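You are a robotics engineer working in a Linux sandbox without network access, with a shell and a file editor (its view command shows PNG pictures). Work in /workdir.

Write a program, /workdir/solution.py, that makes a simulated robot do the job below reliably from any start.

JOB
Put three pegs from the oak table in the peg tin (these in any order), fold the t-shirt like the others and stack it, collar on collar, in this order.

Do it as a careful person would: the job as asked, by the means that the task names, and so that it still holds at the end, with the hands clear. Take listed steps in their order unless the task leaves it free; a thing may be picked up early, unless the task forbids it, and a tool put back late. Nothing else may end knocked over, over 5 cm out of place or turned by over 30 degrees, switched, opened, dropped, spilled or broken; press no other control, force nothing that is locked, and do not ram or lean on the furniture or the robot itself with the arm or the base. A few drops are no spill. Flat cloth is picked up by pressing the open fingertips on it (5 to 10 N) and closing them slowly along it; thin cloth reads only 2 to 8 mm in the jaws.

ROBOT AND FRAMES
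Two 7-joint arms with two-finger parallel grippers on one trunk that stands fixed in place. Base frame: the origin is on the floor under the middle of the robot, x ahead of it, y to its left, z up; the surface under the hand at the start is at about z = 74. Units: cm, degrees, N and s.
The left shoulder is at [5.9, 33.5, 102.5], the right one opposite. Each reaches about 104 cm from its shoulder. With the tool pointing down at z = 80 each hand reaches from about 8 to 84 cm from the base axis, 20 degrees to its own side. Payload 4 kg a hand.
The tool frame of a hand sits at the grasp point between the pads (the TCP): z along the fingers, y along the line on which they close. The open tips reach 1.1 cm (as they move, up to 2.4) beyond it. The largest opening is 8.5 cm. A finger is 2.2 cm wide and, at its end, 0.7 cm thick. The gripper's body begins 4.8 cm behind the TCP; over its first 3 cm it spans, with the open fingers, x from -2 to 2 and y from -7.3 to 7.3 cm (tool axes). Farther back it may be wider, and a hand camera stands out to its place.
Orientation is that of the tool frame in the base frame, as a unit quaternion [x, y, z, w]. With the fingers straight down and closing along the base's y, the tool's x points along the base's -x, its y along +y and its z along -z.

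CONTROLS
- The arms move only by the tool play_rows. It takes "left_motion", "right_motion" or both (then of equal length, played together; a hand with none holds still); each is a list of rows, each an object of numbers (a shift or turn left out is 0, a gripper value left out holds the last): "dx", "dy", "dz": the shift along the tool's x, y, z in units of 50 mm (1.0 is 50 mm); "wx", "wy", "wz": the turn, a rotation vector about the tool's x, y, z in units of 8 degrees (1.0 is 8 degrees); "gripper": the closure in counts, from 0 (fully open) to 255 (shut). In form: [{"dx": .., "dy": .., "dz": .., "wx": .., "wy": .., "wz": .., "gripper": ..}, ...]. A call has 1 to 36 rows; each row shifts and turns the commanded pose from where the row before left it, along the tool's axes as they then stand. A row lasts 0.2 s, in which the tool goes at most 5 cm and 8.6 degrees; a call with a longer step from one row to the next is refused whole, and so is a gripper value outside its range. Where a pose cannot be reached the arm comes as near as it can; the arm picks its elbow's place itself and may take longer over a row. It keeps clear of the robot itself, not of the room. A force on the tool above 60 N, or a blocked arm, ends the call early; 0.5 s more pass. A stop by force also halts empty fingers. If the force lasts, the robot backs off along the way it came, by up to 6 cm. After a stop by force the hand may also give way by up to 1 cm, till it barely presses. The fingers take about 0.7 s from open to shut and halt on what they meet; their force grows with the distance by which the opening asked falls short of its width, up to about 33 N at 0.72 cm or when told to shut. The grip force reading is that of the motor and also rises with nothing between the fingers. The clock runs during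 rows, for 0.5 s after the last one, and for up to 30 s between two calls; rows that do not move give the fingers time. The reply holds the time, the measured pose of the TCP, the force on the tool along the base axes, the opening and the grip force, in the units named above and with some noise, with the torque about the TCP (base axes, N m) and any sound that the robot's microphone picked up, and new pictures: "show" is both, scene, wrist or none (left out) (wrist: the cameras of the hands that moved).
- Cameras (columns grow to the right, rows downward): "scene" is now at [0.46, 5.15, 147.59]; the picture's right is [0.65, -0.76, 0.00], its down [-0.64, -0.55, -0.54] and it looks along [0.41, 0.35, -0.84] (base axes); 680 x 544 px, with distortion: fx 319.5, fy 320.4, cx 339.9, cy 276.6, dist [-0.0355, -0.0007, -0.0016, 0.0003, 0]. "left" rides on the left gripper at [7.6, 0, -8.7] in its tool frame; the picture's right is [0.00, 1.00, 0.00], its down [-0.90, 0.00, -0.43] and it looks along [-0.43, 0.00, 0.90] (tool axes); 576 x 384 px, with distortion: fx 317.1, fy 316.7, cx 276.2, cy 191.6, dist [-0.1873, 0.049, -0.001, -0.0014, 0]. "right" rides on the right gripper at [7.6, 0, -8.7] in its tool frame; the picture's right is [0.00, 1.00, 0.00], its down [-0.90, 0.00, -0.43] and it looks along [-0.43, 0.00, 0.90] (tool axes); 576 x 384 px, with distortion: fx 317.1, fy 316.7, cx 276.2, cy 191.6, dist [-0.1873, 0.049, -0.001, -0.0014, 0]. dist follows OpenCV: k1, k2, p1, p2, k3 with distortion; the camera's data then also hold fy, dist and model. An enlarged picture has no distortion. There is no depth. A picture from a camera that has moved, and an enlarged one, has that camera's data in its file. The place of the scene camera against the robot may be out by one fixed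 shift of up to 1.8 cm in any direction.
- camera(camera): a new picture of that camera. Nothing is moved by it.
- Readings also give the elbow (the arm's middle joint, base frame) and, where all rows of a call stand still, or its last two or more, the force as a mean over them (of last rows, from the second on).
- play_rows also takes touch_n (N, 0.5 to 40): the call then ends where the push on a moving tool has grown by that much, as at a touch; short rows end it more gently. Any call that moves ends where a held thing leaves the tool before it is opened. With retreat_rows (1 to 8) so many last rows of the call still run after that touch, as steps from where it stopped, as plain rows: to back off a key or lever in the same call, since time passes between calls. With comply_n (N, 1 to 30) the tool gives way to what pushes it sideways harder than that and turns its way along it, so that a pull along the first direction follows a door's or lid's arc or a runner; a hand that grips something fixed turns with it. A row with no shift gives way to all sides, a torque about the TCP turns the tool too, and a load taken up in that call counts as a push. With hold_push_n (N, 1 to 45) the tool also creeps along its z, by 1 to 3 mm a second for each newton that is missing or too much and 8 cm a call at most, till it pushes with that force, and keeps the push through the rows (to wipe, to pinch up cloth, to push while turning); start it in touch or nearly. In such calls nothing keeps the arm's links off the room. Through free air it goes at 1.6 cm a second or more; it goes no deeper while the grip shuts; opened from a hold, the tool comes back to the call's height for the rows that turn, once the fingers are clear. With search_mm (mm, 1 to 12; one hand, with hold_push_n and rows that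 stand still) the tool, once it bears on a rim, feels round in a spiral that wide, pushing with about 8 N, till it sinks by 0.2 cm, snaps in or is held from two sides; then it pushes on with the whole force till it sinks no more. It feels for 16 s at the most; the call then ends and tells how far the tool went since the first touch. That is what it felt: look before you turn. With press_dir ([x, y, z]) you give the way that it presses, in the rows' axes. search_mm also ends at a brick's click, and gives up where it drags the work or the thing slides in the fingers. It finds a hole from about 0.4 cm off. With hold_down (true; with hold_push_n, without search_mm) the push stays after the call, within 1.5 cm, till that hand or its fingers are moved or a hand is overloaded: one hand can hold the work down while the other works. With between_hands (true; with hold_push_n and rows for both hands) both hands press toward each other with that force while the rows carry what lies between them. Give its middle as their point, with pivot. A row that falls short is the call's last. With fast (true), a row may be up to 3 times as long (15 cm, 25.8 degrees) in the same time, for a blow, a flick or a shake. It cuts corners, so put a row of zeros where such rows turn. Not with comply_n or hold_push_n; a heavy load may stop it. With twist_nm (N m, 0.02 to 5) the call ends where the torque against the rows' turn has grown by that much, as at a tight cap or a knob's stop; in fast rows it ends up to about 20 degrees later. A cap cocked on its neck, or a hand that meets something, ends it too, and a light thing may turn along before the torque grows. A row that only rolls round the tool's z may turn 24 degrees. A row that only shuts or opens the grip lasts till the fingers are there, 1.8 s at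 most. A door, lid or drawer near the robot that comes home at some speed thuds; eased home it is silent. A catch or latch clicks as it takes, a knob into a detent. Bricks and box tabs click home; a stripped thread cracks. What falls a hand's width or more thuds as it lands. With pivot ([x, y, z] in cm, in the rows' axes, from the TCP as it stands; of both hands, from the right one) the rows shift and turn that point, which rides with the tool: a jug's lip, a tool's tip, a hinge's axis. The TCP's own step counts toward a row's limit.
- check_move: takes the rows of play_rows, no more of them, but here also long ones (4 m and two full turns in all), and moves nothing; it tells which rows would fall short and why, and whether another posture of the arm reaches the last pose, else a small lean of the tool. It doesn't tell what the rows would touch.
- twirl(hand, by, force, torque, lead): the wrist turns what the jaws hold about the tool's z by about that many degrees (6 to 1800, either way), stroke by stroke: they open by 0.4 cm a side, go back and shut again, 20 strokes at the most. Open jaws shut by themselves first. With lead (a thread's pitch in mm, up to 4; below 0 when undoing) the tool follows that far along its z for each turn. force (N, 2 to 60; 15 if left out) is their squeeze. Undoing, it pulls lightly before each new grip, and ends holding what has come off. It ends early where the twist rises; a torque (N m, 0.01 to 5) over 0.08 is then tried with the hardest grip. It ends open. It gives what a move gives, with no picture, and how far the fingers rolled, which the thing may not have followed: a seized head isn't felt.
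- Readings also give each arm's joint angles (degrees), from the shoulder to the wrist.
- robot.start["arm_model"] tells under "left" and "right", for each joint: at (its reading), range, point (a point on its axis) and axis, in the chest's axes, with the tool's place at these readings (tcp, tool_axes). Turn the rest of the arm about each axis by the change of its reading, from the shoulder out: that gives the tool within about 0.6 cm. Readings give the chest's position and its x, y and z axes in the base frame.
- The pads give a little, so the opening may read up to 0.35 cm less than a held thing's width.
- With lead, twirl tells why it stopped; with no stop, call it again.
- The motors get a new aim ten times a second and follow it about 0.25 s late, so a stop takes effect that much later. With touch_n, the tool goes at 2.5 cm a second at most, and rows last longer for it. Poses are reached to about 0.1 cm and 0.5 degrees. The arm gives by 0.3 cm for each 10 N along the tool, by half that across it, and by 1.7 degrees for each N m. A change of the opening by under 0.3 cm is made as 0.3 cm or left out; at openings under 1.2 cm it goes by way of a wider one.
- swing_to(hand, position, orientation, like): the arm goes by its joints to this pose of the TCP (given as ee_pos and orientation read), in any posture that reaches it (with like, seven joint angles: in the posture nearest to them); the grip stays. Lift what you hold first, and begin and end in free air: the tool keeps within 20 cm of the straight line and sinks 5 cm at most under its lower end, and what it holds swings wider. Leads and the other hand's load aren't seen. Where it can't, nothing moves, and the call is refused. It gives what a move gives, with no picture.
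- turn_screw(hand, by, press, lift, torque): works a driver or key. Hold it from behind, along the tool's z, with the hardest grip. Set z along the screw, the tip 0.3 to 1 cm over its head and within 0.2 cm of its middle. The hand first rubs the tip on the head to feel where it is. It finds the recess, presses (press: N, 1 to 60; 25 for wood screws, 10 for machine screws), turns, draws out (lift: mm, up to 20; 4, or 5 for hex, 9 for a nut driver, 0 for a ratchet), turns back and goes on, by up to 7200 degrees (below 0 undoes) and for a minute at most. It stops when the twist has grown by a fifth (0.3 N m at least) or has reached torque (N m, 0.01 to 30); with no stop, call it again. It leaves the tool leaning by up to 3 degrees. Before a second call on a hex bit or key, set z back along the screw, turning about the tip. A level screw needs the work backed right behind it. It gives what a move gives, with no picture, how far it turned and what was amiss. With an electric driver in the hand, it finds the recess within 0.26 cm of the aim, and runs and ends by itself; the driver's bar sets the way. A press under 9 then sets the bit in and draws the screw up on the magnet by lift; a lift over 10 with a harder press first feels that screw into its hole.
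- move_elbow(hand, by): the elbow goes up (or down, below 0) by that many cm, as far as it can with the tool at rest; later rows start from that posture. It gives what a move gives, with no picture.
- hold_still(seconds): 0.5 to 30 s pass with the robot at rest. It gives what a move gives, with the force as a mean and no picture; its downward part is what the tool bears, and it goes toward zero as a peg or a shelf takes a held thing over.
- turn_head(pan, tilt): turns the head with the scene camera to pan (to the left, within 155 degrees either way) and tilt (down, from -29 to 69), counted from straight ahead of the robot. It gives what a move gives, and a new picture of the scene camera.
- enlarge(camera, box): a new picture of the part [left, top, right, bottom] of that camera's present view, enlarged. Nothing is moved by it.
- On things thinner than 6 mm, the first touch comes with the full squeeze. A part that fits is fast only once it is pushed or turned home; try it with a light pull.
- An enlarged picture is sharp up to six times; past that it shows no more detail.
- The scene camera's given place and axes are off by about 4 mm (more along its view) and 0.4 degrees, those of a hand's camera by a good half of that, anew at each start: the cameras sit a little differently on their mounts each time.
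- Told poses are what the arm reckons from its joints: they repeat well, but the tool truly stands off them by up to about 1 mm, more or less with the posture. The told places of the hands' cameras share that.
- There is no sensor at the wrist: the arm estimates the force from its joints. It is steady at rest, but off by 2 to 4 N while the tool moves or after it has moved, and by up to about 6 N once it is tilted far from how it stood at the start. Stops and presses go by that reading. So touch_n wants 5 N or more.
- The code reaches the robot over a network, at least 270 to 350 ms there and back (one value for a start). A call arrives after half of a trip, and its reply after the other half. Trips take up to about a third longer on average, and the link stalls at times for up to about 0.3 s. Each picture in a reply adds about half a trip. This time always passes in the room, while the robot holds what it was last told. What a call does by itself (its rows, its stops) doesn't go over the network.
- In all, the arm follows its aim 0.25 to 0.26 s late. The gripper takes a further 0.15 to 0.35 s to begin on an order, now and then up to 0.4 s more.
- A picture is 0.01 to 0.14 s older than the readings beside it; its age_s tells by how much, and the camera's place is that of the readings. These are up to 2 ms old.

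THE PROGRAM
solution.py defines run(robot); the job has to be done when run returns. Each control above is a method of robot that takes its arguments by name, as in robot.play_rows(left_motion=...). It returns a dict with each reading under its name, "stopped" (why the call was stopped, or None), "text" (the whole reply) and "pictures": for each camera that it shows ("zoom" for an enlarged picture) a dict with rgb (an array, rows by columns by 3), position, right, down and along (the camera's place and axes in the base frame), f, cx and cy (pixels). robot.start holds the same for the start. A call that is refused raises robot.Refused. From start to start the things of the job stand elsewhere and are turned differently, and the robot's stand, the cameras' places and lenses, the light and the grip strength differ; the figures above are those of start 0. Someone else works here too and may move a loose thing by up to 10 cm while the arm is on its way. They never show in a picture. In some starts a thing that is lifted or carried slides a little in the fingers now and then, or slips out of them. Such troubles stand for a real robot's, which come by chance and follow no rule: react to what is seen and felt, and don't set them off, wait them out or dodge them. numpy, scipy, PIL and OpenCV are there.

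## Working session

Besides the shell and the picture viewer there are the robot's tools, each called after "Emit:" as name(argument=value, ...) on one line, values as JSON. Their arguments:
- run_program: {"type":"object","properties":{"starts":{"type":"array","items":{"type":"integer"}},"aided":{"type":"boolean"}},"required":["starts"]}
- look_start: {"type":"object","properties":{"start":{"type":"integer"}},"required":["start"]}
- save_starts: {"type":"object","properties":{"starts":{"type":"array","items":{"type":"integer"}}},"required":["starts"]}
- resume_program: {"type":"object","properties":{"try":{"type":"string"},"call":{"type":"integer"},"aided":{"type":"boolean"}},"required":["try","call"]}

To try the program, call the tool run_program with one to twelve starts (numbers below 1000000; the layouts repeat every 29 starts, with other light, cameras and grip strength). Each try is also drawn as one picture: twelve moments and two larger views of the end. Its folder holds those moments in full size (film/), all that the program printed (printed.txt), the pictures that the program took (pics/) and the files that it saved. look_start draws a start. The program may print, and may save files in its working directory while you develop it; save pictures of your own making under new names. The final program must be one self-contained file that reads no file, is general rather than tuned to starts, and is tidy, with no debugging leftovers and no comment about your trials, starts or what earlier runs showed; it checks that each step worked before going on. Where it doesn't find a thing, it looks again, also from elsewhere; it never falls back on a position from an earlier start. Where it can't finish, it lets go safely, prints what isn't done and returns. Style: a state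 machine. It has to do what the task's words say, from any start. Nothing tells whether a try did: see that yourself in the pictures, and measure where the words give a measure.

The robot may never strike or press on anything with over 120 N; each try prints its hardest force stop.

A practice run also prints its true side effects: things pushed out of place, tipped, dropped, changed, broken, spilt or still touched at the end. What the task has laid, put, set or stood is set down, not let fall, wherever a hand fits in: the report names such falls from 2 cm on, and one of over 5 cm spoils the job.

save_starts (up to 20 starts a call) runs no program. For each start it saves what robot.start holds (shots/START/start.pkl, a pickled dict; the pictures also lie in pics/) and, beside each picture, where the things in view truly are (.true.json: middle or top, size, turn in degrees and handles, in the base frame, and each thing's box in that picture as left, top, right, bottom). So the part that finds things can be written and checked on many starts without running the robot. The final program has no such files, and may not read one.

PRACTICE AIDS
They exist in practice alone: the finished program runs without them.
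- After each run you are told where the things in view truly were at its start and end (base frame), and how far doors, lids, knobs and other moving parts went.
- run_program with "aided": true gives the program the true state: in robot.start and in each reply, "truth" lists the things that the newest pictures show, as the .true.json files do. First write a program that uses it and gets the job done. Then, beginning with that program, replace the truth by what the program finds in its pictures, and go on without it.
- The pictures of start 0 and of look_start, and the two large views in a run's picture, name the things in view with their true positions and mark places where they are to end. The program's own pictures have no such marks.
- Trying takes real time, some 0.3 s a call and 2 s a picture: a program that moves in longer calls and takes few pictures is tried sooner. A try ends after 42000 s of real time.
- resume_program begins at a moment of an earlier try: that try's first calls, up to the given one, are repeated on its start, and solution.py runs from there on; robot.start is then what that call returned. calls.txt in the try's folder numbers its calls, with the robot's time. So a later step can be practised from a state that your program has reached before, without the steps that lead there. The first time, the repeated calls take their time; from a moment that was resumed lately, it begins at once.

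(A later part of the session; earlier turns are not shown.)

View /workdir/tmp/a.png

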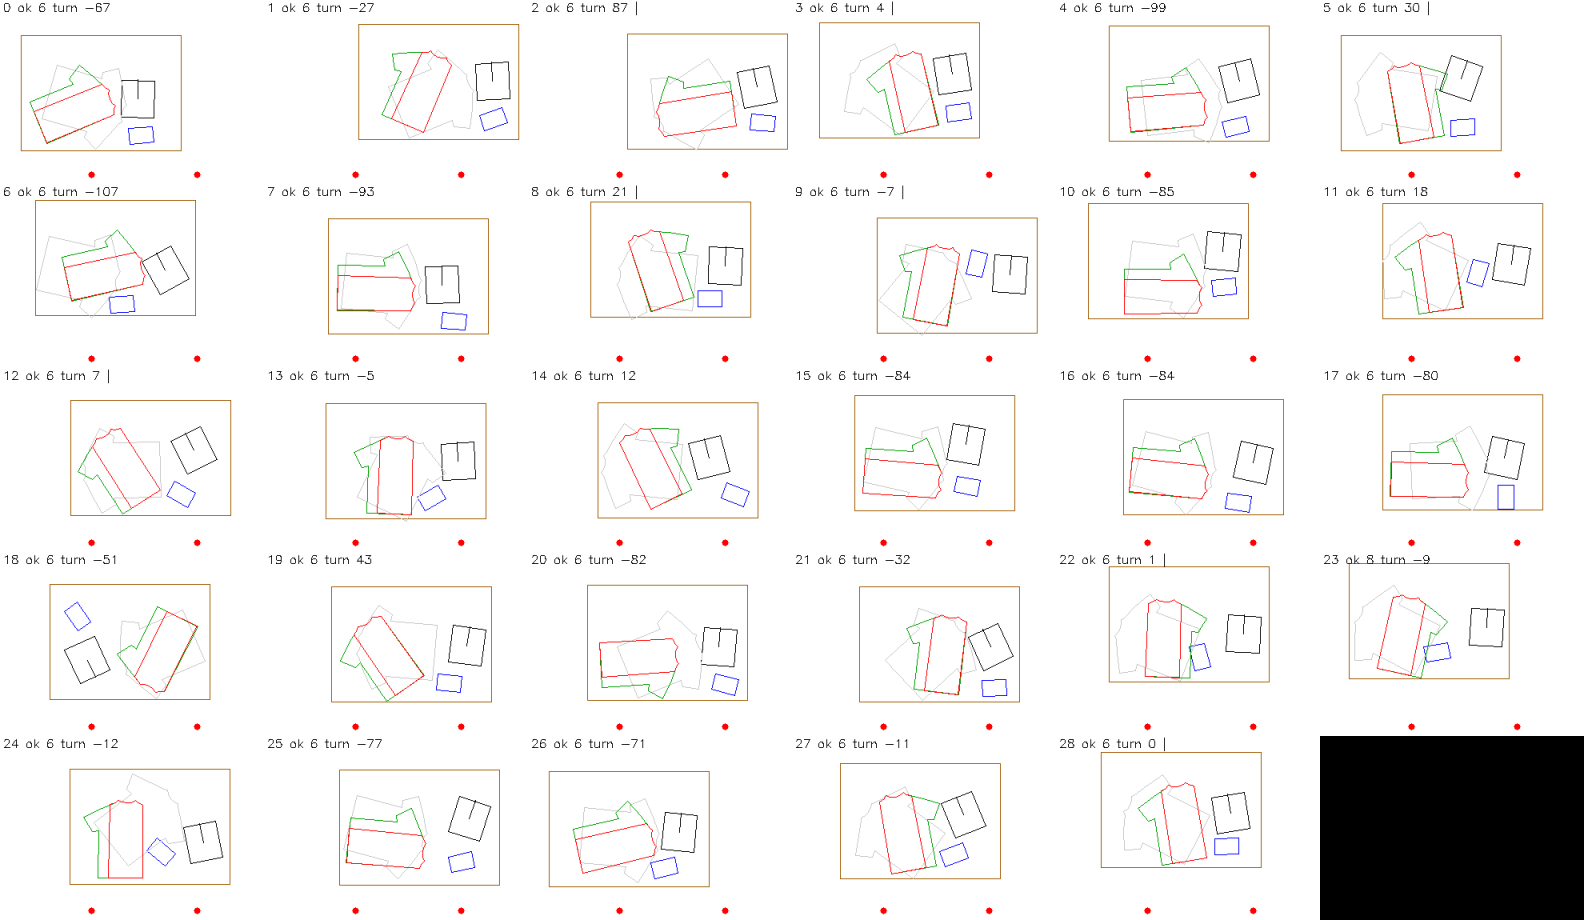

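```bash
cd /workdir; ls; wc -l src/*.py dev/*.py dev/*.sh; cat dev/mk.sh
```

```text
__pycache__
dev
old4
pics
runs
shots
solution.py
src
start0
tmp
   301 src/arms.py
   485 src/job.py
   239 src/plan.py
   187 src/scene.py
   105 src/shirt.py
   109 src/view.py
   223 dev/arms_old.py
     9 dev/balls.py
    16 dev/balls2.py
    20 dev/best.py
    11 dev/cal.py
    62 dev/cam.py
   163 dev/cloth.py
    22 dev/data.py
    20 dev/dry.py
     9 dev/ends.py
   162 dev/exp2.py
   200 dev/fake.py
    10 dev/films.py
    15 dev/grid.py
   145 dev/jit.py
    39 dev/kin.py
    74 dev/lab4.py
    25 dev/lay.py
   132 dev/lib0.py
    10 dev/load.py
    82 dev/mc.py
    11 dev/mont.py
    21 dev/packet.py
    15 dev/pinches.py
    18 dev/rec1.py
    24 dev/rec2.py
    20 dev/rec3.py
    19 dev/rec4.py
    43 dev/rig.py
    28 dev/seq.py
     4 dev/short.py
    22 dev/show.py
     5 dev/sub.py
    14 dev/t_col.py
    15 dev/t_peg.py
    20 dev/t_pile.py
    33 dev/t_pose.py
    12 dev/t_scene.py
    25 dev/t_shirt.py
    16 dev/t_tin.py
    16 dev/t_tip.py
     8 dev/t_top.py
    14 dev/tops.py
    51 dev/trace.py
    51 dev/trace0.py
     3 dev/lg.sh
     5 dev/mk.sh
  3388 total
#!/bin/bash
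# mk.sh OUT [trace]
cd /workdir; cat src/arms.py src/view.py src/scene.py src/shirt.py src/plan.py src/job.py > $1
[ -n "$2" ] && cat dev/trace.py >> $1
exit 0
```

```bash
cd /workdir; cat src/arms.py
```

```text
"""Put three pegs in the peg tin, then fold the t-shirt and stack it on the pile."""
from collections import namedtuple
from contextlib import suppress
from functools import partial
from itertools import product

import cv2
import numpy as np
from scipy import ndimage, optimize
from scipy.spatial.transform import Rotation

HANDS = ("left", "right")
SIDE = {"left": 1, "right": -1}
SHOULDER = {hand: np.array([6.0, 33.0 * SIDE[hand], 102.5]) for hand in HANDS}
UPPER_ARM, FOREARM, HAND_LENGTH = 42.1, 31.4, 33.35
FINGER = 2.4  # from the TCP to the ends of the shut fingers
TABLE = 74.0
UP = np.array([0.0, 0.0, 1.0])


class Trouble(Exception):
    """A step did not go as it should."""


# ---------------------------------------------------------------- geometry

def dot(first, second):
    return np.einsum("...i,...i->...", first, second)


def length(vector):
    return np.sqrt(dot(vector, vector))


def unit(vector):
    return vector / (length(vector)[..., None] + 1e-9)


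def heading(degrees):
    return np.stack([np.cos(np.radians(degrees)), np.sin(np.radians(degrees))], axis=-1)


def bearing(vector):
    return np.degrees(np.arctan2(vector[..., 1], vector[..., 0]))


def wrap(degrees, period=360.0):
    return (degrees + period / 2) % period - period / 2


def across(vector):
    """The vector turned a quarter turn to the left."""
    return np.stack([-vector[..., 1], vector[..., 0]], axis=-1)


def with_z(xy, z):
    return np.stack(np.broadcast_arrays(xy[..., 0], xy[..., 1], z), axis=-1)


def above(xy, height):
    """The point at a height over the table."""
    return with_z(xy, TABLE + height)


def grid(*ranges):
    """Every combination of the ranges' values, one flat array for each range."""
    return [values.ravel() for values in np.meshgrid(*ranges, indexing="ij")]


def straight(points):
    """The ends of the straight line through a row of points, and the most by which a point misses it."""
    shares = np.linspace(0, 1, len(points))
    slope, start = np.polyfit(shares, points, 1)
    return start, start + slope, length(points - start - shares[:, None] * slope).max()


def over(value, easy, limit):
    """A cost that is zero as far as `easy`, one at `limit` and steep beyond it."""
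    share = np.maximum((value - easy) / (limit - easy), 0)
    return np.minimum(share, 1) ** 3 + 30 * np.maximum(share - 1, 0)


# ---------------------------------------------------------------- postures

# The fingertips' place, the way the fingers point, and the bearing of the camera's side of the hand.
Posture = namedtuple("Posture", "tip pointing yaw cost opening", defaults=(0.0, None))


def aim(direction, lean):
    """Straight down, leant toward a bearing."""
    return with_z(heading(direction) * np.sin(np.radians(lean))[..., None], -np.cos(np.radians(lean)))


def camera_side(pointing, yaw):
    level = with_z(heading(yaw), 0.0)
    return unit(level - pointing * dot(level, pointing)[..., None])


def tool_axes(posture):
    side = camera_side(posture.pointing, posture.yaw)
    return Rotation.from_matrix(np.column_stack([side, np.cross(posture.pointing, side), posture.pointing]))


def outward(hand, tip):
    return bearing(tip[..., :2] - SHOULDER[hand][:2])


def arm_joints(hand, tip, pointing):
    """The elbow, held upright, and the wrist."""
    wrist = tip - HAND_LENGTH * pointing
    span, along = length(wrist - SHOULDER[hand])[..., None], unit(wrist - SHOULDER[hand])
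    out = np.minimum((span ** 2 + UPPER_ARM ** 2 - FOREARM ** 2) / (2 * span), UPPER_ARM)
    return SHOULDER[hand] + along * out + unit(UP - along * along[..., 2:]) * np.sqrt(UPPER_ARM ** 2 - out ** 2), wrist


def effort(hand, tip, pointing, yaw, other=None):
    """How near a posture comes to the arm's limits, to the table and to the other hand's fingertips."""
    elbow, wrist = arm_joints(hand, tip, pointing)
    reach, forearm = wrist - SHOULDER[hand], unit(wrist - elbow)
    span, swing = length(reach), bearing(reach)
    camera = tip + 7.6 * camera_side(pointing, yaw) - 11.1 * pointing
    out = unit(reach[..., :2])
    slopes = [np.degrees(np.arctan2(dot(link[..., :2], out), -link[..., 2])) for link in (forearm, pointing)]
    lean = np.degrees(np.arccos(-pointing[..., 2]))
    cost = (over(span, 60, 71.5) + over(span, 38, 31) + over(-SIDE[hand] * swing, 55, 82)
            + over(dot(forearm, pointing), 0.1, -0.3) + over(slopes[0] - slopes[1], 30, -25)
            + over(abs(yaw - swing), 100, 160) + over(lean - 4 * (tip[..., 2] - TABLE), 22, 53)
            + over(camera[..., 2] - TABLE, 9, 6))
    if other is not None:
        apart = (other - tip)[..., :2]
        room = np.maximum(length(apart) / 2, length(apart) - 11)
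        for point, radius, margin in ((camera, 3, 3), (tip - 12 * pointing, 4.5, 2), (wrist, 5, 7)):
            cost = cost + over(room - radius - dot((point - tip)[..., :2], unit(apart)), margin, 0.3)
    return cost


def cheapest(tip, pointings, yaws, costs):
    """The best of the postures that lie along the last axis of the costs."""
    pick = costs.argmin(axis=-1)[..., None]
    pointing = np.take_along_axis(np.broadcast_to(pointings, costs.shape + (3,)), pick[..., None], -2)[..., 0, :]
    return Posture(tip, pointing, np.take_along_axis(np.broadcast_to(yaws, costs.shape), pick, -1)[..., 0], costs.min(axis=-1))


def hold_posture(hand, tip, yaw, other=None, wish=None):
    """The easiest posture with a given yaw; `wish` is a way that the fingers should point if they can."""
    swerves, leans = grid(np.arange(-150.0, 181, 30), np.array([0.0, 8, 16, 24, 32, 39, 46, 52, 59, 67, 75, 82, 88]))
    useful = np.where(leans == 0, swerves == 0, (leans < 35) | (abs(swerves) < 70))
    yaw, out = np.asarray(yaw)[..., None], outward(hand, tip)[..., None]
    pointings = aim(out + swerves[useful], leans[useful])
    costs = effort(hand, tip[..., None, :], pointings, yaw, None if other is None else other[..., None, :])
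    costs += 0.3 * length(pointings - aim(out, 18)) ** 2 if wish is None else length(pointings - wish[..., None, :]) ** 2
    return cheapest(tip, pointings, yaw, costs)


def pinch_posture(hand, tip, ridge, skew, other=None, steep=80, flips=(0.0, 180.0)):
    """The easiest posture with level fingertips that pinch up a ridge along a bearing, give or take `skew`, or twice that if need be.

    A lean of `steep` costs one; `flips` are the ends of the ridge that the camera may face.
    """
    skews, flips, leans = grid(np.array([-2, -1.4, -0.9, -0.45, 0, 0.45, 0.9, 1.4, 2]), np.array(flips), np.array([-22.0, -15, -7, 0, 9, 17, 24, 30, 36, 42, 48]))
    out = outward(hand, tip)[..., None]
    yaws = out + wrap(np.asarray(ridge)[..., None] + flips + skews * skew - out)
    pointings = aim(yaws, leans)
    costs = effort(hand, tip[..., None, :], pointings, yaws, None if other is None else other[..., None, :])
    costs += 0.4 * skews ** 2 + (leans / steep) ** 2 + 0.1 * ((yaws - out) / 90) ** 2
    return cheapest(tip, pointings, yaws, costs)


def crowding(postures):
    """How near the arms come to each other."""
    if len(postures) < 2:
        return 0.0
    points = []
    for hand, posture in postures.items():
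        elbow, wrist = arm_joints(hand, posture.tip, posture.pointing)
        links = ((SHOULDER[hand], elbow), (elbow, wrist), (wrist, posture.tip - 9 * posture.pointing))
        points.append(np.stack([a + (b - a) * share for a, b in links for share in (0, 0.25, 0.5, 0.75)], axis=-2))
    return over(length(points[0][..., None, :] - points[1][..., None, :, :]).min(axis=(-1, -2)), 22, 12.5)


def total(postures):
    return sum(posture.cost for posture in postures.values()) + crowding(postures)


# ---------------------------------------------------------------- arms

class Arms:
    """Moves the hands through postures and keeps the newest readings."""

    def __init__(self, robot):
        self.robot = robot
        self.now = dict(robot.start)

    def call(self, control, **arguments):
        try:
            reply = getattr(self.robot, control)(**arguments)
        except self.robot.Refused as refusal:
            raise Trouble(f"{control} was refused: {refusal}") from refusal
        self.now.update(reply)
        return reply

    def axes(self, hand):
        return Rotation.from_quat(self.now[hand + "_orientation"])

    def tip(self, hand):
        return self.now[hand + "_ee_pos"] + self.axes(hand).apply(FINGER * UP)

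    def posture(self, hand):
        _, closing, pointing = self.axes(hand).as_matrix().T
        out = outward(hand, self.tip(hand))
        return Posture(self.tip(hand), pointing, out + wrap(bearing(closing) + 90 - out))

    def opening(self, hand):
        return self.now[hand + "_opening"]

    def rows(self, stations, pace):
        """Rows that take the hands from station to station in step with each other."""
        poses = {hand: (self.tip(hand), self.axes(hand)) for hand in stations[0]}
        rows = {hand: [] for hand in poses}
        for station in stations:
            legs, count = {}, 1
            for hand, (tip, axes) in poses.items():
                shift, turn = station[hand].tip - tip, (axes.inv() * tool_axes(station[hand])).as_rotvec()
                far = length(shift) + FINGER * length(turn[:2])
                count = max(count, int(np.ceil(max(far / 4.9 / pace, np.degrees(length(turn)) / 8.4 / max(pace, 1)))))
                legs[hand] = shift, turn
            for hand, (shift, turn) in legs.items():
                step = Rotation.from_rotvec(turn / count)
                for _ in range(count):
                    tip, axes = poses[hand]
                    poses[hand] = tip + shift / count, axes * step
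                    along = axes.inv().apply(shift / count) + FINGER * (UP - step.apply(UP))
                    row = dict(zip(("dx", "dy", "dz", "wx", "wy", "wz"), [*along / 5, *np.degrees(turn) / count / 8]))
                    if station[hand].opening is not None:
                        row["gripper"] = closure(station[hand].opening)
                    rows[hand].append({name: float(value) for name, value in row.items()})
        return rows

    def move(self, stations, pace=1.0, **options):
        """Play the stations, each a posture for every moving hand. Tells whether a touch ended the move."""
        rows = self.rows(stations, pace)
        if pace > 1:
            options["fast"] = True
        for first in range(0, len(next(iter(rows.values()))), 36):
            reply = self.call("play_rows", **{hand + "_motion": rows[hand][first:first + 36] for hand in rows}, **options)
            if reply["stopped"] and "touch_n" in options and "left the tool" not in reply["stopped"]:
                return True
            if reply["stopped"] or "out of reach" in reply["text"]:
                raise Trouble(reply["stopped"] or "a hand fell short")
        return False

    def grip(self, hands, opening):
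        self.call("play_rows", **{hand + "_motion": [{"gripper": closure(opening)}] for hand in hands})

    def arcs(self, goals, opening=None):
        """Stations that take the hands round their shoulders to the goals' places and yaws."""
        stations = [{} for _ in range(4)]
        for hand, goal in goals.items():
            start, end = (np.array([outward(hand, p.tip), length((p.tip - SHOULDER[hand])[:2]), p.tip[2], p.yaw])
                          for p in (self.posture(hand), goal))
            for index, station in enumerate(stations, 1):
                angle, radius, z, yaw = start + (end - start) * index / len(stations)
                tip = with_z(SHOULDER[hand][:2] + radius * heading(angle), z)
                others = [other.tip for name, other in goals.items() if name != hand and index == len(stations)]
                station[hand] = hold_posture(hand, tip, yaw, *others)._replace(opening=opening)
        return stations

    @staticmethod
    def parking(hand):
        tip = above(SHOULDER[hand][:2] + 46 * heading(72.0 * SIDE[hand]), 30)
        return hold_posture(hand, tip, outward(hand, tip))

    def parked(self, hand):
        return length(self.tip(hand) - self.parking(hand).tip) < 2

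    def reset(self, hand):
        """Swing to the parking place with the elbow upright."""
        goal = self.parking(hand)
        self.call("swing_to", hand=hand, position=(goal.tip - FINGER * goal.pointing).tolist(),
                  orientation=tool_axes(goal).as_quat().tolist(), like=[-72, 21, 0, 77, 0, 82, 0])

    def park(self):
        """Raise the hands and take them out to the sides, clear of the head's view."""
        away = {hand: self.posture(hand) for hand in HANDS if not self.parked(hand)}
        if away:
            tips = {hand: with_z(now.tip, max(now.tip[2], TABLE + 15)) for hand, now in away.items()}
            with suppress(Trouble):
                self.move([{hand: hold_posture(hand, tips[hand], now.yaw, partner(tips, hand)) for hand, now in away.items()}], 1.5)
                self.move(self.arcs({hand: self.parking(hand) for hand in away}), 1.5)
        for hand in sorted(HANDS, key=lambda name: -SIDE[name] * self.tip(name)[1]):
            if not self.parked(hand) or max(abs(self.now[hand + "_joint angles"][joint]) for joint in (2, 4)) > 30:
                self.reset(hand)


def closure(opening):
    return float(255 * (1 - opening / 8.5))


def partner(places, hand):
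    """The other hand's place, if it has one."""
    return next((place for name, place in places.items() if name != hand), None)
```

```bash
cd /workdir; cat src/view.py src/scene.py
```

```text
# ---------------------------------------------------------------- pictures

CELL = 0.25  # the side of one cell of the plan view
PLAN = np.stack(np.meshgrid(np.arange(12.0, 120.0, CELL), np.arange(-90.0, 100.0, CELL), indexing="ij"), axis=-1)


def sample(field, xy):
    """The values of a plan-view field at places on the table."""
    index = np.rint((np.asarray(xy)[..., :2] - PLAN[0, 0]) / CELL).astype(int)
    return field[np.clip(index[..., 0], 0, len(PLAN) - 1), np.clip(index[..., 1], 0, PLAN.shape[1] - 1)]


def smooth_sample(field, xy):
    return ndimage.map_coordinates(field, np.moveaxis((xy - PLAN[0, 0]) / CELL, -1, 0), order=1, mode="nearest")


def filled(polygon):
    """The plan-view mask of a polygon."""
    corners = np.rint((np.asarray(polygon)[:, 1::-1] - PLAN[0, 0, ::-1]) / CELL).astype(np.int32)
    return cv2.fillPoly(np.zeros(PLAN.shape[:2], np.uint8), [corners], 1) > 0


def depth(mask):
    """How far inside the mask each cell lies; negative outside."""
    inside, outside = (cv2.distanceTransform(part.astype(np.uint8), cv2.DIST_L2, 5) for part in (mask, ~mask))
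    return np.where(mask, inside - 0.5, 0.5 - outside) * CELL


def opened(mask, radius):
    return depth(depth(mask) > radius) > -radius


def closed(mask, radius):
    return ~opened(~mask, radius)


def pieces(mask, least_area):
    """The connected parts of a mask, the largest first."""
    labels, _ = ndimage.label(mask)
    areas = np.bincount(labels.ravel())[1:] * CELL ** 2
    return [labels == index + 1 for index in np.argsort(-areas) if areas[index] >= least_area]


def outline(mask):
    """The outer edge of a mask as a ring of places."""
    contours, _ = cv2.findContours(mask.astype(np.uint8), cv2.RETR_EXTERNAL, cv2.CHAIN_APPROX_NONE)
    ring = max(contours, key=len)[:, 0, ::-1] * CELL + PLAN[0, 0]
    return ndimage.gaussian_filter1d(ring, 1.5, axis=0, mode="wrap")


def placed(points, origin, angle):
    """Points given in a frame whose first axis has this bearing, as places on the table."""
    points, axis = np.asarray(points, float), heading(angle)[..., None, :]
    return origin[..., None, :] + points[..., :1] * axis + points[..., 1:] * across(axis)


def both_sides(points):
    return np.concatenate([points, np.asarray(points)[::-1] * [1, -1]])


def rectangle(centre, angle, size):
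    return placed(np.array([[1, 1], [-1, 1], [-1, -1], [1, -1]]) * np.asarray(size) / 2, centre, angle)


def fit(field, shape, guess, prior=lambda _: ()):
    """The numbers that put the points of shape(numbers) where the field is zero, and the points' mean miss."""
    def misses(change):
        return np.append(smooth_sample(field, shape(guess + change)), prior(guess + change))

    change = optimize.least_squares(lambda x: misses(x - 100), np.full(len(guess), 100.0), loss="cauchy", f_scale=0.6,
                                    diff_step=1e-3, max_nfev=40).x - 100
    return guess + change, np.minimum(abs(smooth_sample(field, shape(guess + change))), 4).mean()


class View:
    """A picture with the place of its camera."""

    def __init__(self, picture, correction=0.0):
        self.rgb = np.asarray(picture["rgb"])
        self.position = np.asarray(picture["position"], float) + correction
        self.axes = np.array([picture["right"], picture["down"], picture["along"]], float)
        self.focal = np.array([picture["f"], picture.get("fy") or picture["f"]])
        self.centre = np.array([picture["cx"], picture["cy"]])
        self.lens = np.zeros(5) if picture.get("dist") is None else picture["dist"]

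    def pixels(self, points):
        local = (np.asarray(points, float) - self.position) @ self.axes.T
        x, y = np.moveaxis(local[..., :2] / np.maximum(local[..., 2:], 1e-3), -1, 0)
        k1, k2, p1, p2, _ = self.lens
        square = np.minimum(x * x + y * y, 2.5)
        gain = 1 + k1 * square + k2 * square ** 2
        bent = np.stack([x * gain + 2 * p1 * x * y + p2 * (square + 2 * x * x),
                         y * gain + 2 * p2 * x * y + p1 * (square + 2 * y * y)], axis=-1)
        return self.centre + self.focal * bent

    def ray(self, pixel):
        """The way to what a pixel of an enlarged picture shows."""
        return unit(np.append((pixel - self.centre) / self.focal, 1) @ self.axes)

    def behind(self, points):
        """The places on the table that these points hide."""
        return (self.position + (points - self.position) * (self.position[2] - TABLE) / (self.position - points)[..., 2:])[..., :2]

    def plan(self, height):
        """The picture as seen from straight above at a height over the table; black where nothing is seen."""
        pixels = np.clip(self.pixels(above(PLAN, height)), -9, 9000).astype(np.float32)
        return cv2.remap(self.rgb, pixels, None, cv2.INTER_LINEAR).astype(np.float32)


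# ---------------------------------------------------------------- the table and the rigid things on it

TABLE_SIZE = np.array([72.0, 100.0])
FOLDED_SIZE = np.array([24.2, 21.2])
PILE_SIZE, PILE_HEIGHT = np.array([23.0, 20.6]), 3.7  # the box that the pile's rounded edges seem to be, seen from the side
TIN_SIZE, TIN_HEIGHT = np.array([15.0, 10.0]), 4.5
PEG_WIDTH = 1.6
Place = namedtuple("Place", "centre angle")


def blueness(picture):
    return np.log((picture[..., 2] + 3) / (picture[..., 0] + 3))


def find_table(view):
    """The middle of the rectangle of the table's size that holds the blue tin and has an edge along each side."""
    plan = view.plan(0)
    seen = depth(plan.sum(axis=-1) > 0) > 1.5
    shades = np.log(plan + 3) @ np.array([[0.3, -1.0], [0.3, 0.0], [0.3, 1.0]])
    rows, columns = (TABLE_SIZE / CELL).astype(int)
    blue = depth(seen & (shades[..., 1] > np.median(shades[seen][:, 1]) + 1.15)) > -3
    score = 0.04 * np.minimum(ndimage.uniform_filter(blue * TABLE_SIZE.prod(), (rows, columns), mode="constant") / 400, 1)
    for axis, (run, apart) in enumerate(((columns, rows), (rows, columns))):
        changes = ndimage.gaussian_filter(shades, np.roll([1.2, 20], axis), order=np.roll([1, 0], axis), axes=(0, 1))
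        edges = ndimage.maximum_filter1d(np.minimum(length(changes), 0.03) * seen, 5, axis)
        lines = ndimage.gaussian_filter1d(ndimage.uniform_filter1d(edges, run, 1 - axis, mode="constant"), 2, axis)
        score = score + sum(ndimage.shift(lines, np.roll([way * apart // 2, 0], axis), order=0) for way in (-1, 1))
    return PLAN[np.unravel_index(np.argmax(score * (abs(PLAN[..., 0] - 65) < 20)), score.shape)]


def box_outline(view, centre, angle, size, height):
    """Places along the outline of a box as the camera sees it against the table."""
    corners = rectangle(centre, angle, size)
    points = []
    for start, end in zip(corners, np.roll(corners, -1, axis=0)):
        edge = start + (end - start) * np.linspace(0.2, 0.8, 7)[:, None]
        side_shows = dot(across(start - end), view.position[:2] - start) > 0
        points.append(view.behind(above(edge, 0 if side_shows else height)))
    return np.concatenate(points)


def fit_box(view, mask, size, height, guesses):
    """The place of a box that best explains a mask, and the mean miss of its outline."""
    field = depth(mask)
    fits = [fit(field, lambda x: box_outline(view, x[:2], x[2], size, height), np.append(*guess)) for guess in guesses]
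    numbers, miss = min(fits, key=lambda result: result[1])
    return Place(numbers[:2], numbers[2]), miss


def turned_guesses(view, mask, height):
    middle = PLAN[mask].mean(axis=0)
    middle += (view.position[:2] - middle) * height / 2 / (view.position[2] - TABLE)
    return [Place(middle, angle) for angle in range(0, 180, 30)]


def tin_below(view, expected):
    """The tin's place in a hand's picture, found by the end of its rim that the fingers do not hide; else None."""
    plan = view.plan(TIN_HEIGHT)
    blue = opened((blueness(plan) > 0.47) & (plan[..., 2] > 20) & (length(PLAN - expected.centre) < 19), 0.2)
    parts = pieces(closed(blue, 5), 25)
    if not parts:
        return None
    hull = filled(cv2.convexHull(PLAN[parts[0]].astype(np.float32))[:, 0])
    angle = expected.angle + 180 * (dot(heading(expected.angle), view.axes[1, :2]) > 0)
    rim = both_sides([[0.5, 0.1], [0.5, 0.2], [0.5, 0.3], *([along, 0.5] for along in np.linspace(0, 0.38, 6))]) * TIN_SIZE
    middle = PLAN[hull].mean(axis=0)
    middle += (dot(PLAN[hull] - middle, heading(angle)).max() - TIN_SIZE[0] / 2) * heading(angle)
    numbers, miss = fit(depth(hull), lambda x: placed(rim, x[:2], x[2]), np.append(middle, angle))
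    return Place(numbers[:2], numbers[2]) if miss < 0.8 else None


def find_pegs(view, bare, clear):
    """The pegs on the bare part of the table, the clearest first. A peg is a bar lighter than the wood on both sides."""
    plan = view.plan(PEG_WIDTH / 2)
    light = np.log(plan[..., :2].mean(axis=-1) + 3)
    shade = ndimage.grey_closing(light, 4)
    blue = blueness(plan)
    bare = bare & (depth(plan.sum(axis=-1) > 0) > 1)
    if not bare.any():
        return []
    wood = bare & (blue < np.median(blue[bare]) + 0.4) & (shade > np.median(shade[bare]) - 0.5)
    ground = ndimage.gaussian_filter(shade * wood, 16) / (ndimage.gaussian_filter(1.0 * wood, 16) + 1e-6)
    glow = np.float32((np.clip(shade - ground, -0.03, 0.4) + 0.6 * np.minimum(shade - ndimage.grey_opening(light, 4), 0.5)) * wood)
    cells = np.stack(np.meshgrid(*[np.arange(-28, 29) * CELL] * 2, indexing="ij"), axis=-1)
    angles, scores = np.arange(0.0, 180, 5), []
    for angle in angles:
        along, aside = dot(cells, heading(angle)), dot(cells, heading(angle + 90))
        bar, flank = abs(aside) < 0.55, (abs(along) < 5) & (abs(abs(aside) - 2) < 0.7)
        parts = [bar & (abs(along - middle) < 1.6) for middle in (-3.2, 0, 3.2)]
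        parts += [flank & (aside < 0), flank & (aside > 0), bar & (abs(abs(along) - 6) < 0.8)]
        means = np.array([cv2.filter2D(glow, -1, np.float32(part / part.sum())) for part in parts])
        scores.append((means[:3].min(axis=0) + means[:3].mean(axis=0)) / 2 - means[3:].max(axis=0))
    best, turn = np.max(scores, axis=0), np.argmax(scores, axis=0)
    peaks = np.argwhere((best == ndimage.maximum_filter(best, 21)) & (best > clear))
    return [Place(PLAN[cell], angles[turn[cell]]) for cell in sorted(map(tuple, peaks), key=lambda cell: -best[cell])]


def fingertip_ray(view, tip, axes):
    """The way in which an enlarged picture shows the ends of a hand's shut fingers against the wood."""
    picture = ndimage.gaussian_filter(view.rgb.astype(float), 1.5, axes=(0, 1))
    pixels = np.stack(np.meshgrid(np.arange(picture.shape[1]), np.arange(picture.shape[0])), axis=-1)
    expected = view.pixels(tip)
    near = length(pixels - expected) < 5 * view.focal[0] / length(tip - view.position)
    light = picture.mean(axis=-1) / np.median(picture[near].mean(axis=-1))
    labels, count = ndimage.label(near & ((light < 0.45) | (light < 0.85) & (blueness(picture) > np.median(blueness(picture[near])) + 0.45)))
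    if count == 0:
        raise Trouble("the fingers are not in the picture")
    finger = pixels[labels == 1 + np.bincount(labels.ravel())[1:].argmax()]
    ways = heading(bearing(expected - view.pixels(tip - axes.apply(UP))) + np.array([-35, 35]))
    corners = view.pixels(tip + axes.apply(with_z(rectangle(np.zeros(2), 0.0, (2.1, 1.3)), 0.0)))
    return view.ray(expected + np.linalg.solve(ways, (finger @ ways.T).max(axis=0) - (corners @ ways.T).max(axis=0)))


class Scene:
    """What one picture shows on the table. Colour tells wood, white cloth, its stripes and the blue tin apart."""

    def __init__(self, view, table):
        self.view, self.plan = view, view.plan(0)
        self.top = filled(rectangle(table, 0.0, TABLE_SIZE))
        light = self.plan.mean(axis=-1)
        blue = blueness(self.plan)
        inner = (depth(self.top) > 3) & (light > 0)
        wood = inner & (blue < np.percentile(blue[inner], 25) + 0.3)
        self.blue = np.where((depth(self.top) > -3.5) & (light > 8), blue - np.median(blue[wood]), 0)
        self.light = light / np.median(light[wood])
        self.tin_mask = self.find_tin_mask()
        white = (self.blue > 0.43) & (self.light > 0.22) & (depth(self.tin_mask) < -0.8)
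        self.white = opened(ndimage.binary_fill_holes(closed(opened(white, 0.2), 0.4)), 0.4)
        self.stripes = self.white & (self.blue > np.median(self.blue[self.white]) + 0.11) if self.white.any() else self.white

    def find_tin_mask(self):
        hulls = [filled(cv2.convexHull(outline(piece).astype(np.float32))[:, 0])
                 for piece in pieces(closed((self.blue > 1.15) & (self.light < 0.9), 0.4), 15)]
        fits = [hull for hull in hulls if 130 < hull.sum() * CELL ** 2 < 330]
        return max(fits, key=lambda hull: self.blue[hull].mean(), default=np.zeros_like(self.top))

    def tin(self):
        if not self.tin_mask.any():
            return None
        place, miss = fit_box(self.view, self.tin_mask, TIN_SIZE, TIN_HEIGHT, turned_guesses(self.view, self.tin_mask, TIN_HEIGHT))
        return place if miss < 0.8 else None

    def pile(self, last=None):
        """The pile's place; its angle is the way to the collar, the end without stripes."""
        found = []
        for piece in pieces(self.white, 400):
            guesses = turned_guesses(self.view, piece, PILE_HEIGHT) + [last] * (last is not None)
            place, miss = fit_box(self.view, piece, PILE_SIZE, PILE_HEIGHT, guesses)
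            marks = PLAN[self.stripes & self.covered(place, PILE_SIZE, PILE_HEIGHT) & (depth(piece) > 1)]
            if miss < 0.8 and len(marks) * CELL ** 2 > 8:
                to_collar = self.view.behind(above(place.centre, PILE_HEIGHT)) - np.median(marks, axis=0)
                angle = place.angle + 90 * np.rint(wrap(bearing(to_collar) - place.angle) / 90)
                found.append(fit_box(self.view, piece, PILE_SIZE, PILE_HEIGHT, [Place(place.centre, wrap(angle))]))
        return min(found, key=lambda result: result[1])[0] if found else None

    def cloth_on(self, place):
        """The piece of white cloth that covers a place's middle; else None."""
        return next((piece for piece in pieces(self.white, 300) if sample(piece, self.view.behind(above(place.centre, PILE_HEIGHT)))), None)

    def pile_below(self, expected):
        """The pile's place in a picture from straight above it; else None."""
        piece = self.cloth_on(expected)
        if piece is None:
            return None
        place, miss = fit_box(self.view, piece, FOLDED_SIZE, PILE_HEIGHT - 1, [expected])
        return place if miss < 1 and length(place.centre - expected.centre) < 4 and abs(place.angle - expected.angle) < 12 else None

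    def overhang(self, pile):
        """How far the cloth on the pile stands out past its edges, in a picture from straight above it."""
        piece = self.cloth_on(pile)
        if piece is None:
            raise Trouble("the pile is not under the hand")
        eye = self.view.position
        edge = eye[:2] + (outline(piece) - eye[:2]) * (1 - (PILE_HEIGHT + 1) / (eye[2] - TABLE))
        return (abs(placed(edge - pile.centre, np.zeros(2), -pile.angle)) - FOLDED_SIZE / 2).max()

    def covered(self, place, size, height):
        corners = rectangle(*place, size)
        points = np.concatenate([corners, self.view.behind(above(corners, height))])
        return filled(cv2.convexHull(points.astype(np.float32))[:, 0])

    def bare(self):
        """The part of the table that is neither cloth nor tin."""
        taken = np.any([self.tin_mask, *pieces(self.white, 60)], axis=0)
        return (depth(self.top) > 0.7) & (depth(taken) < -1.0)
```

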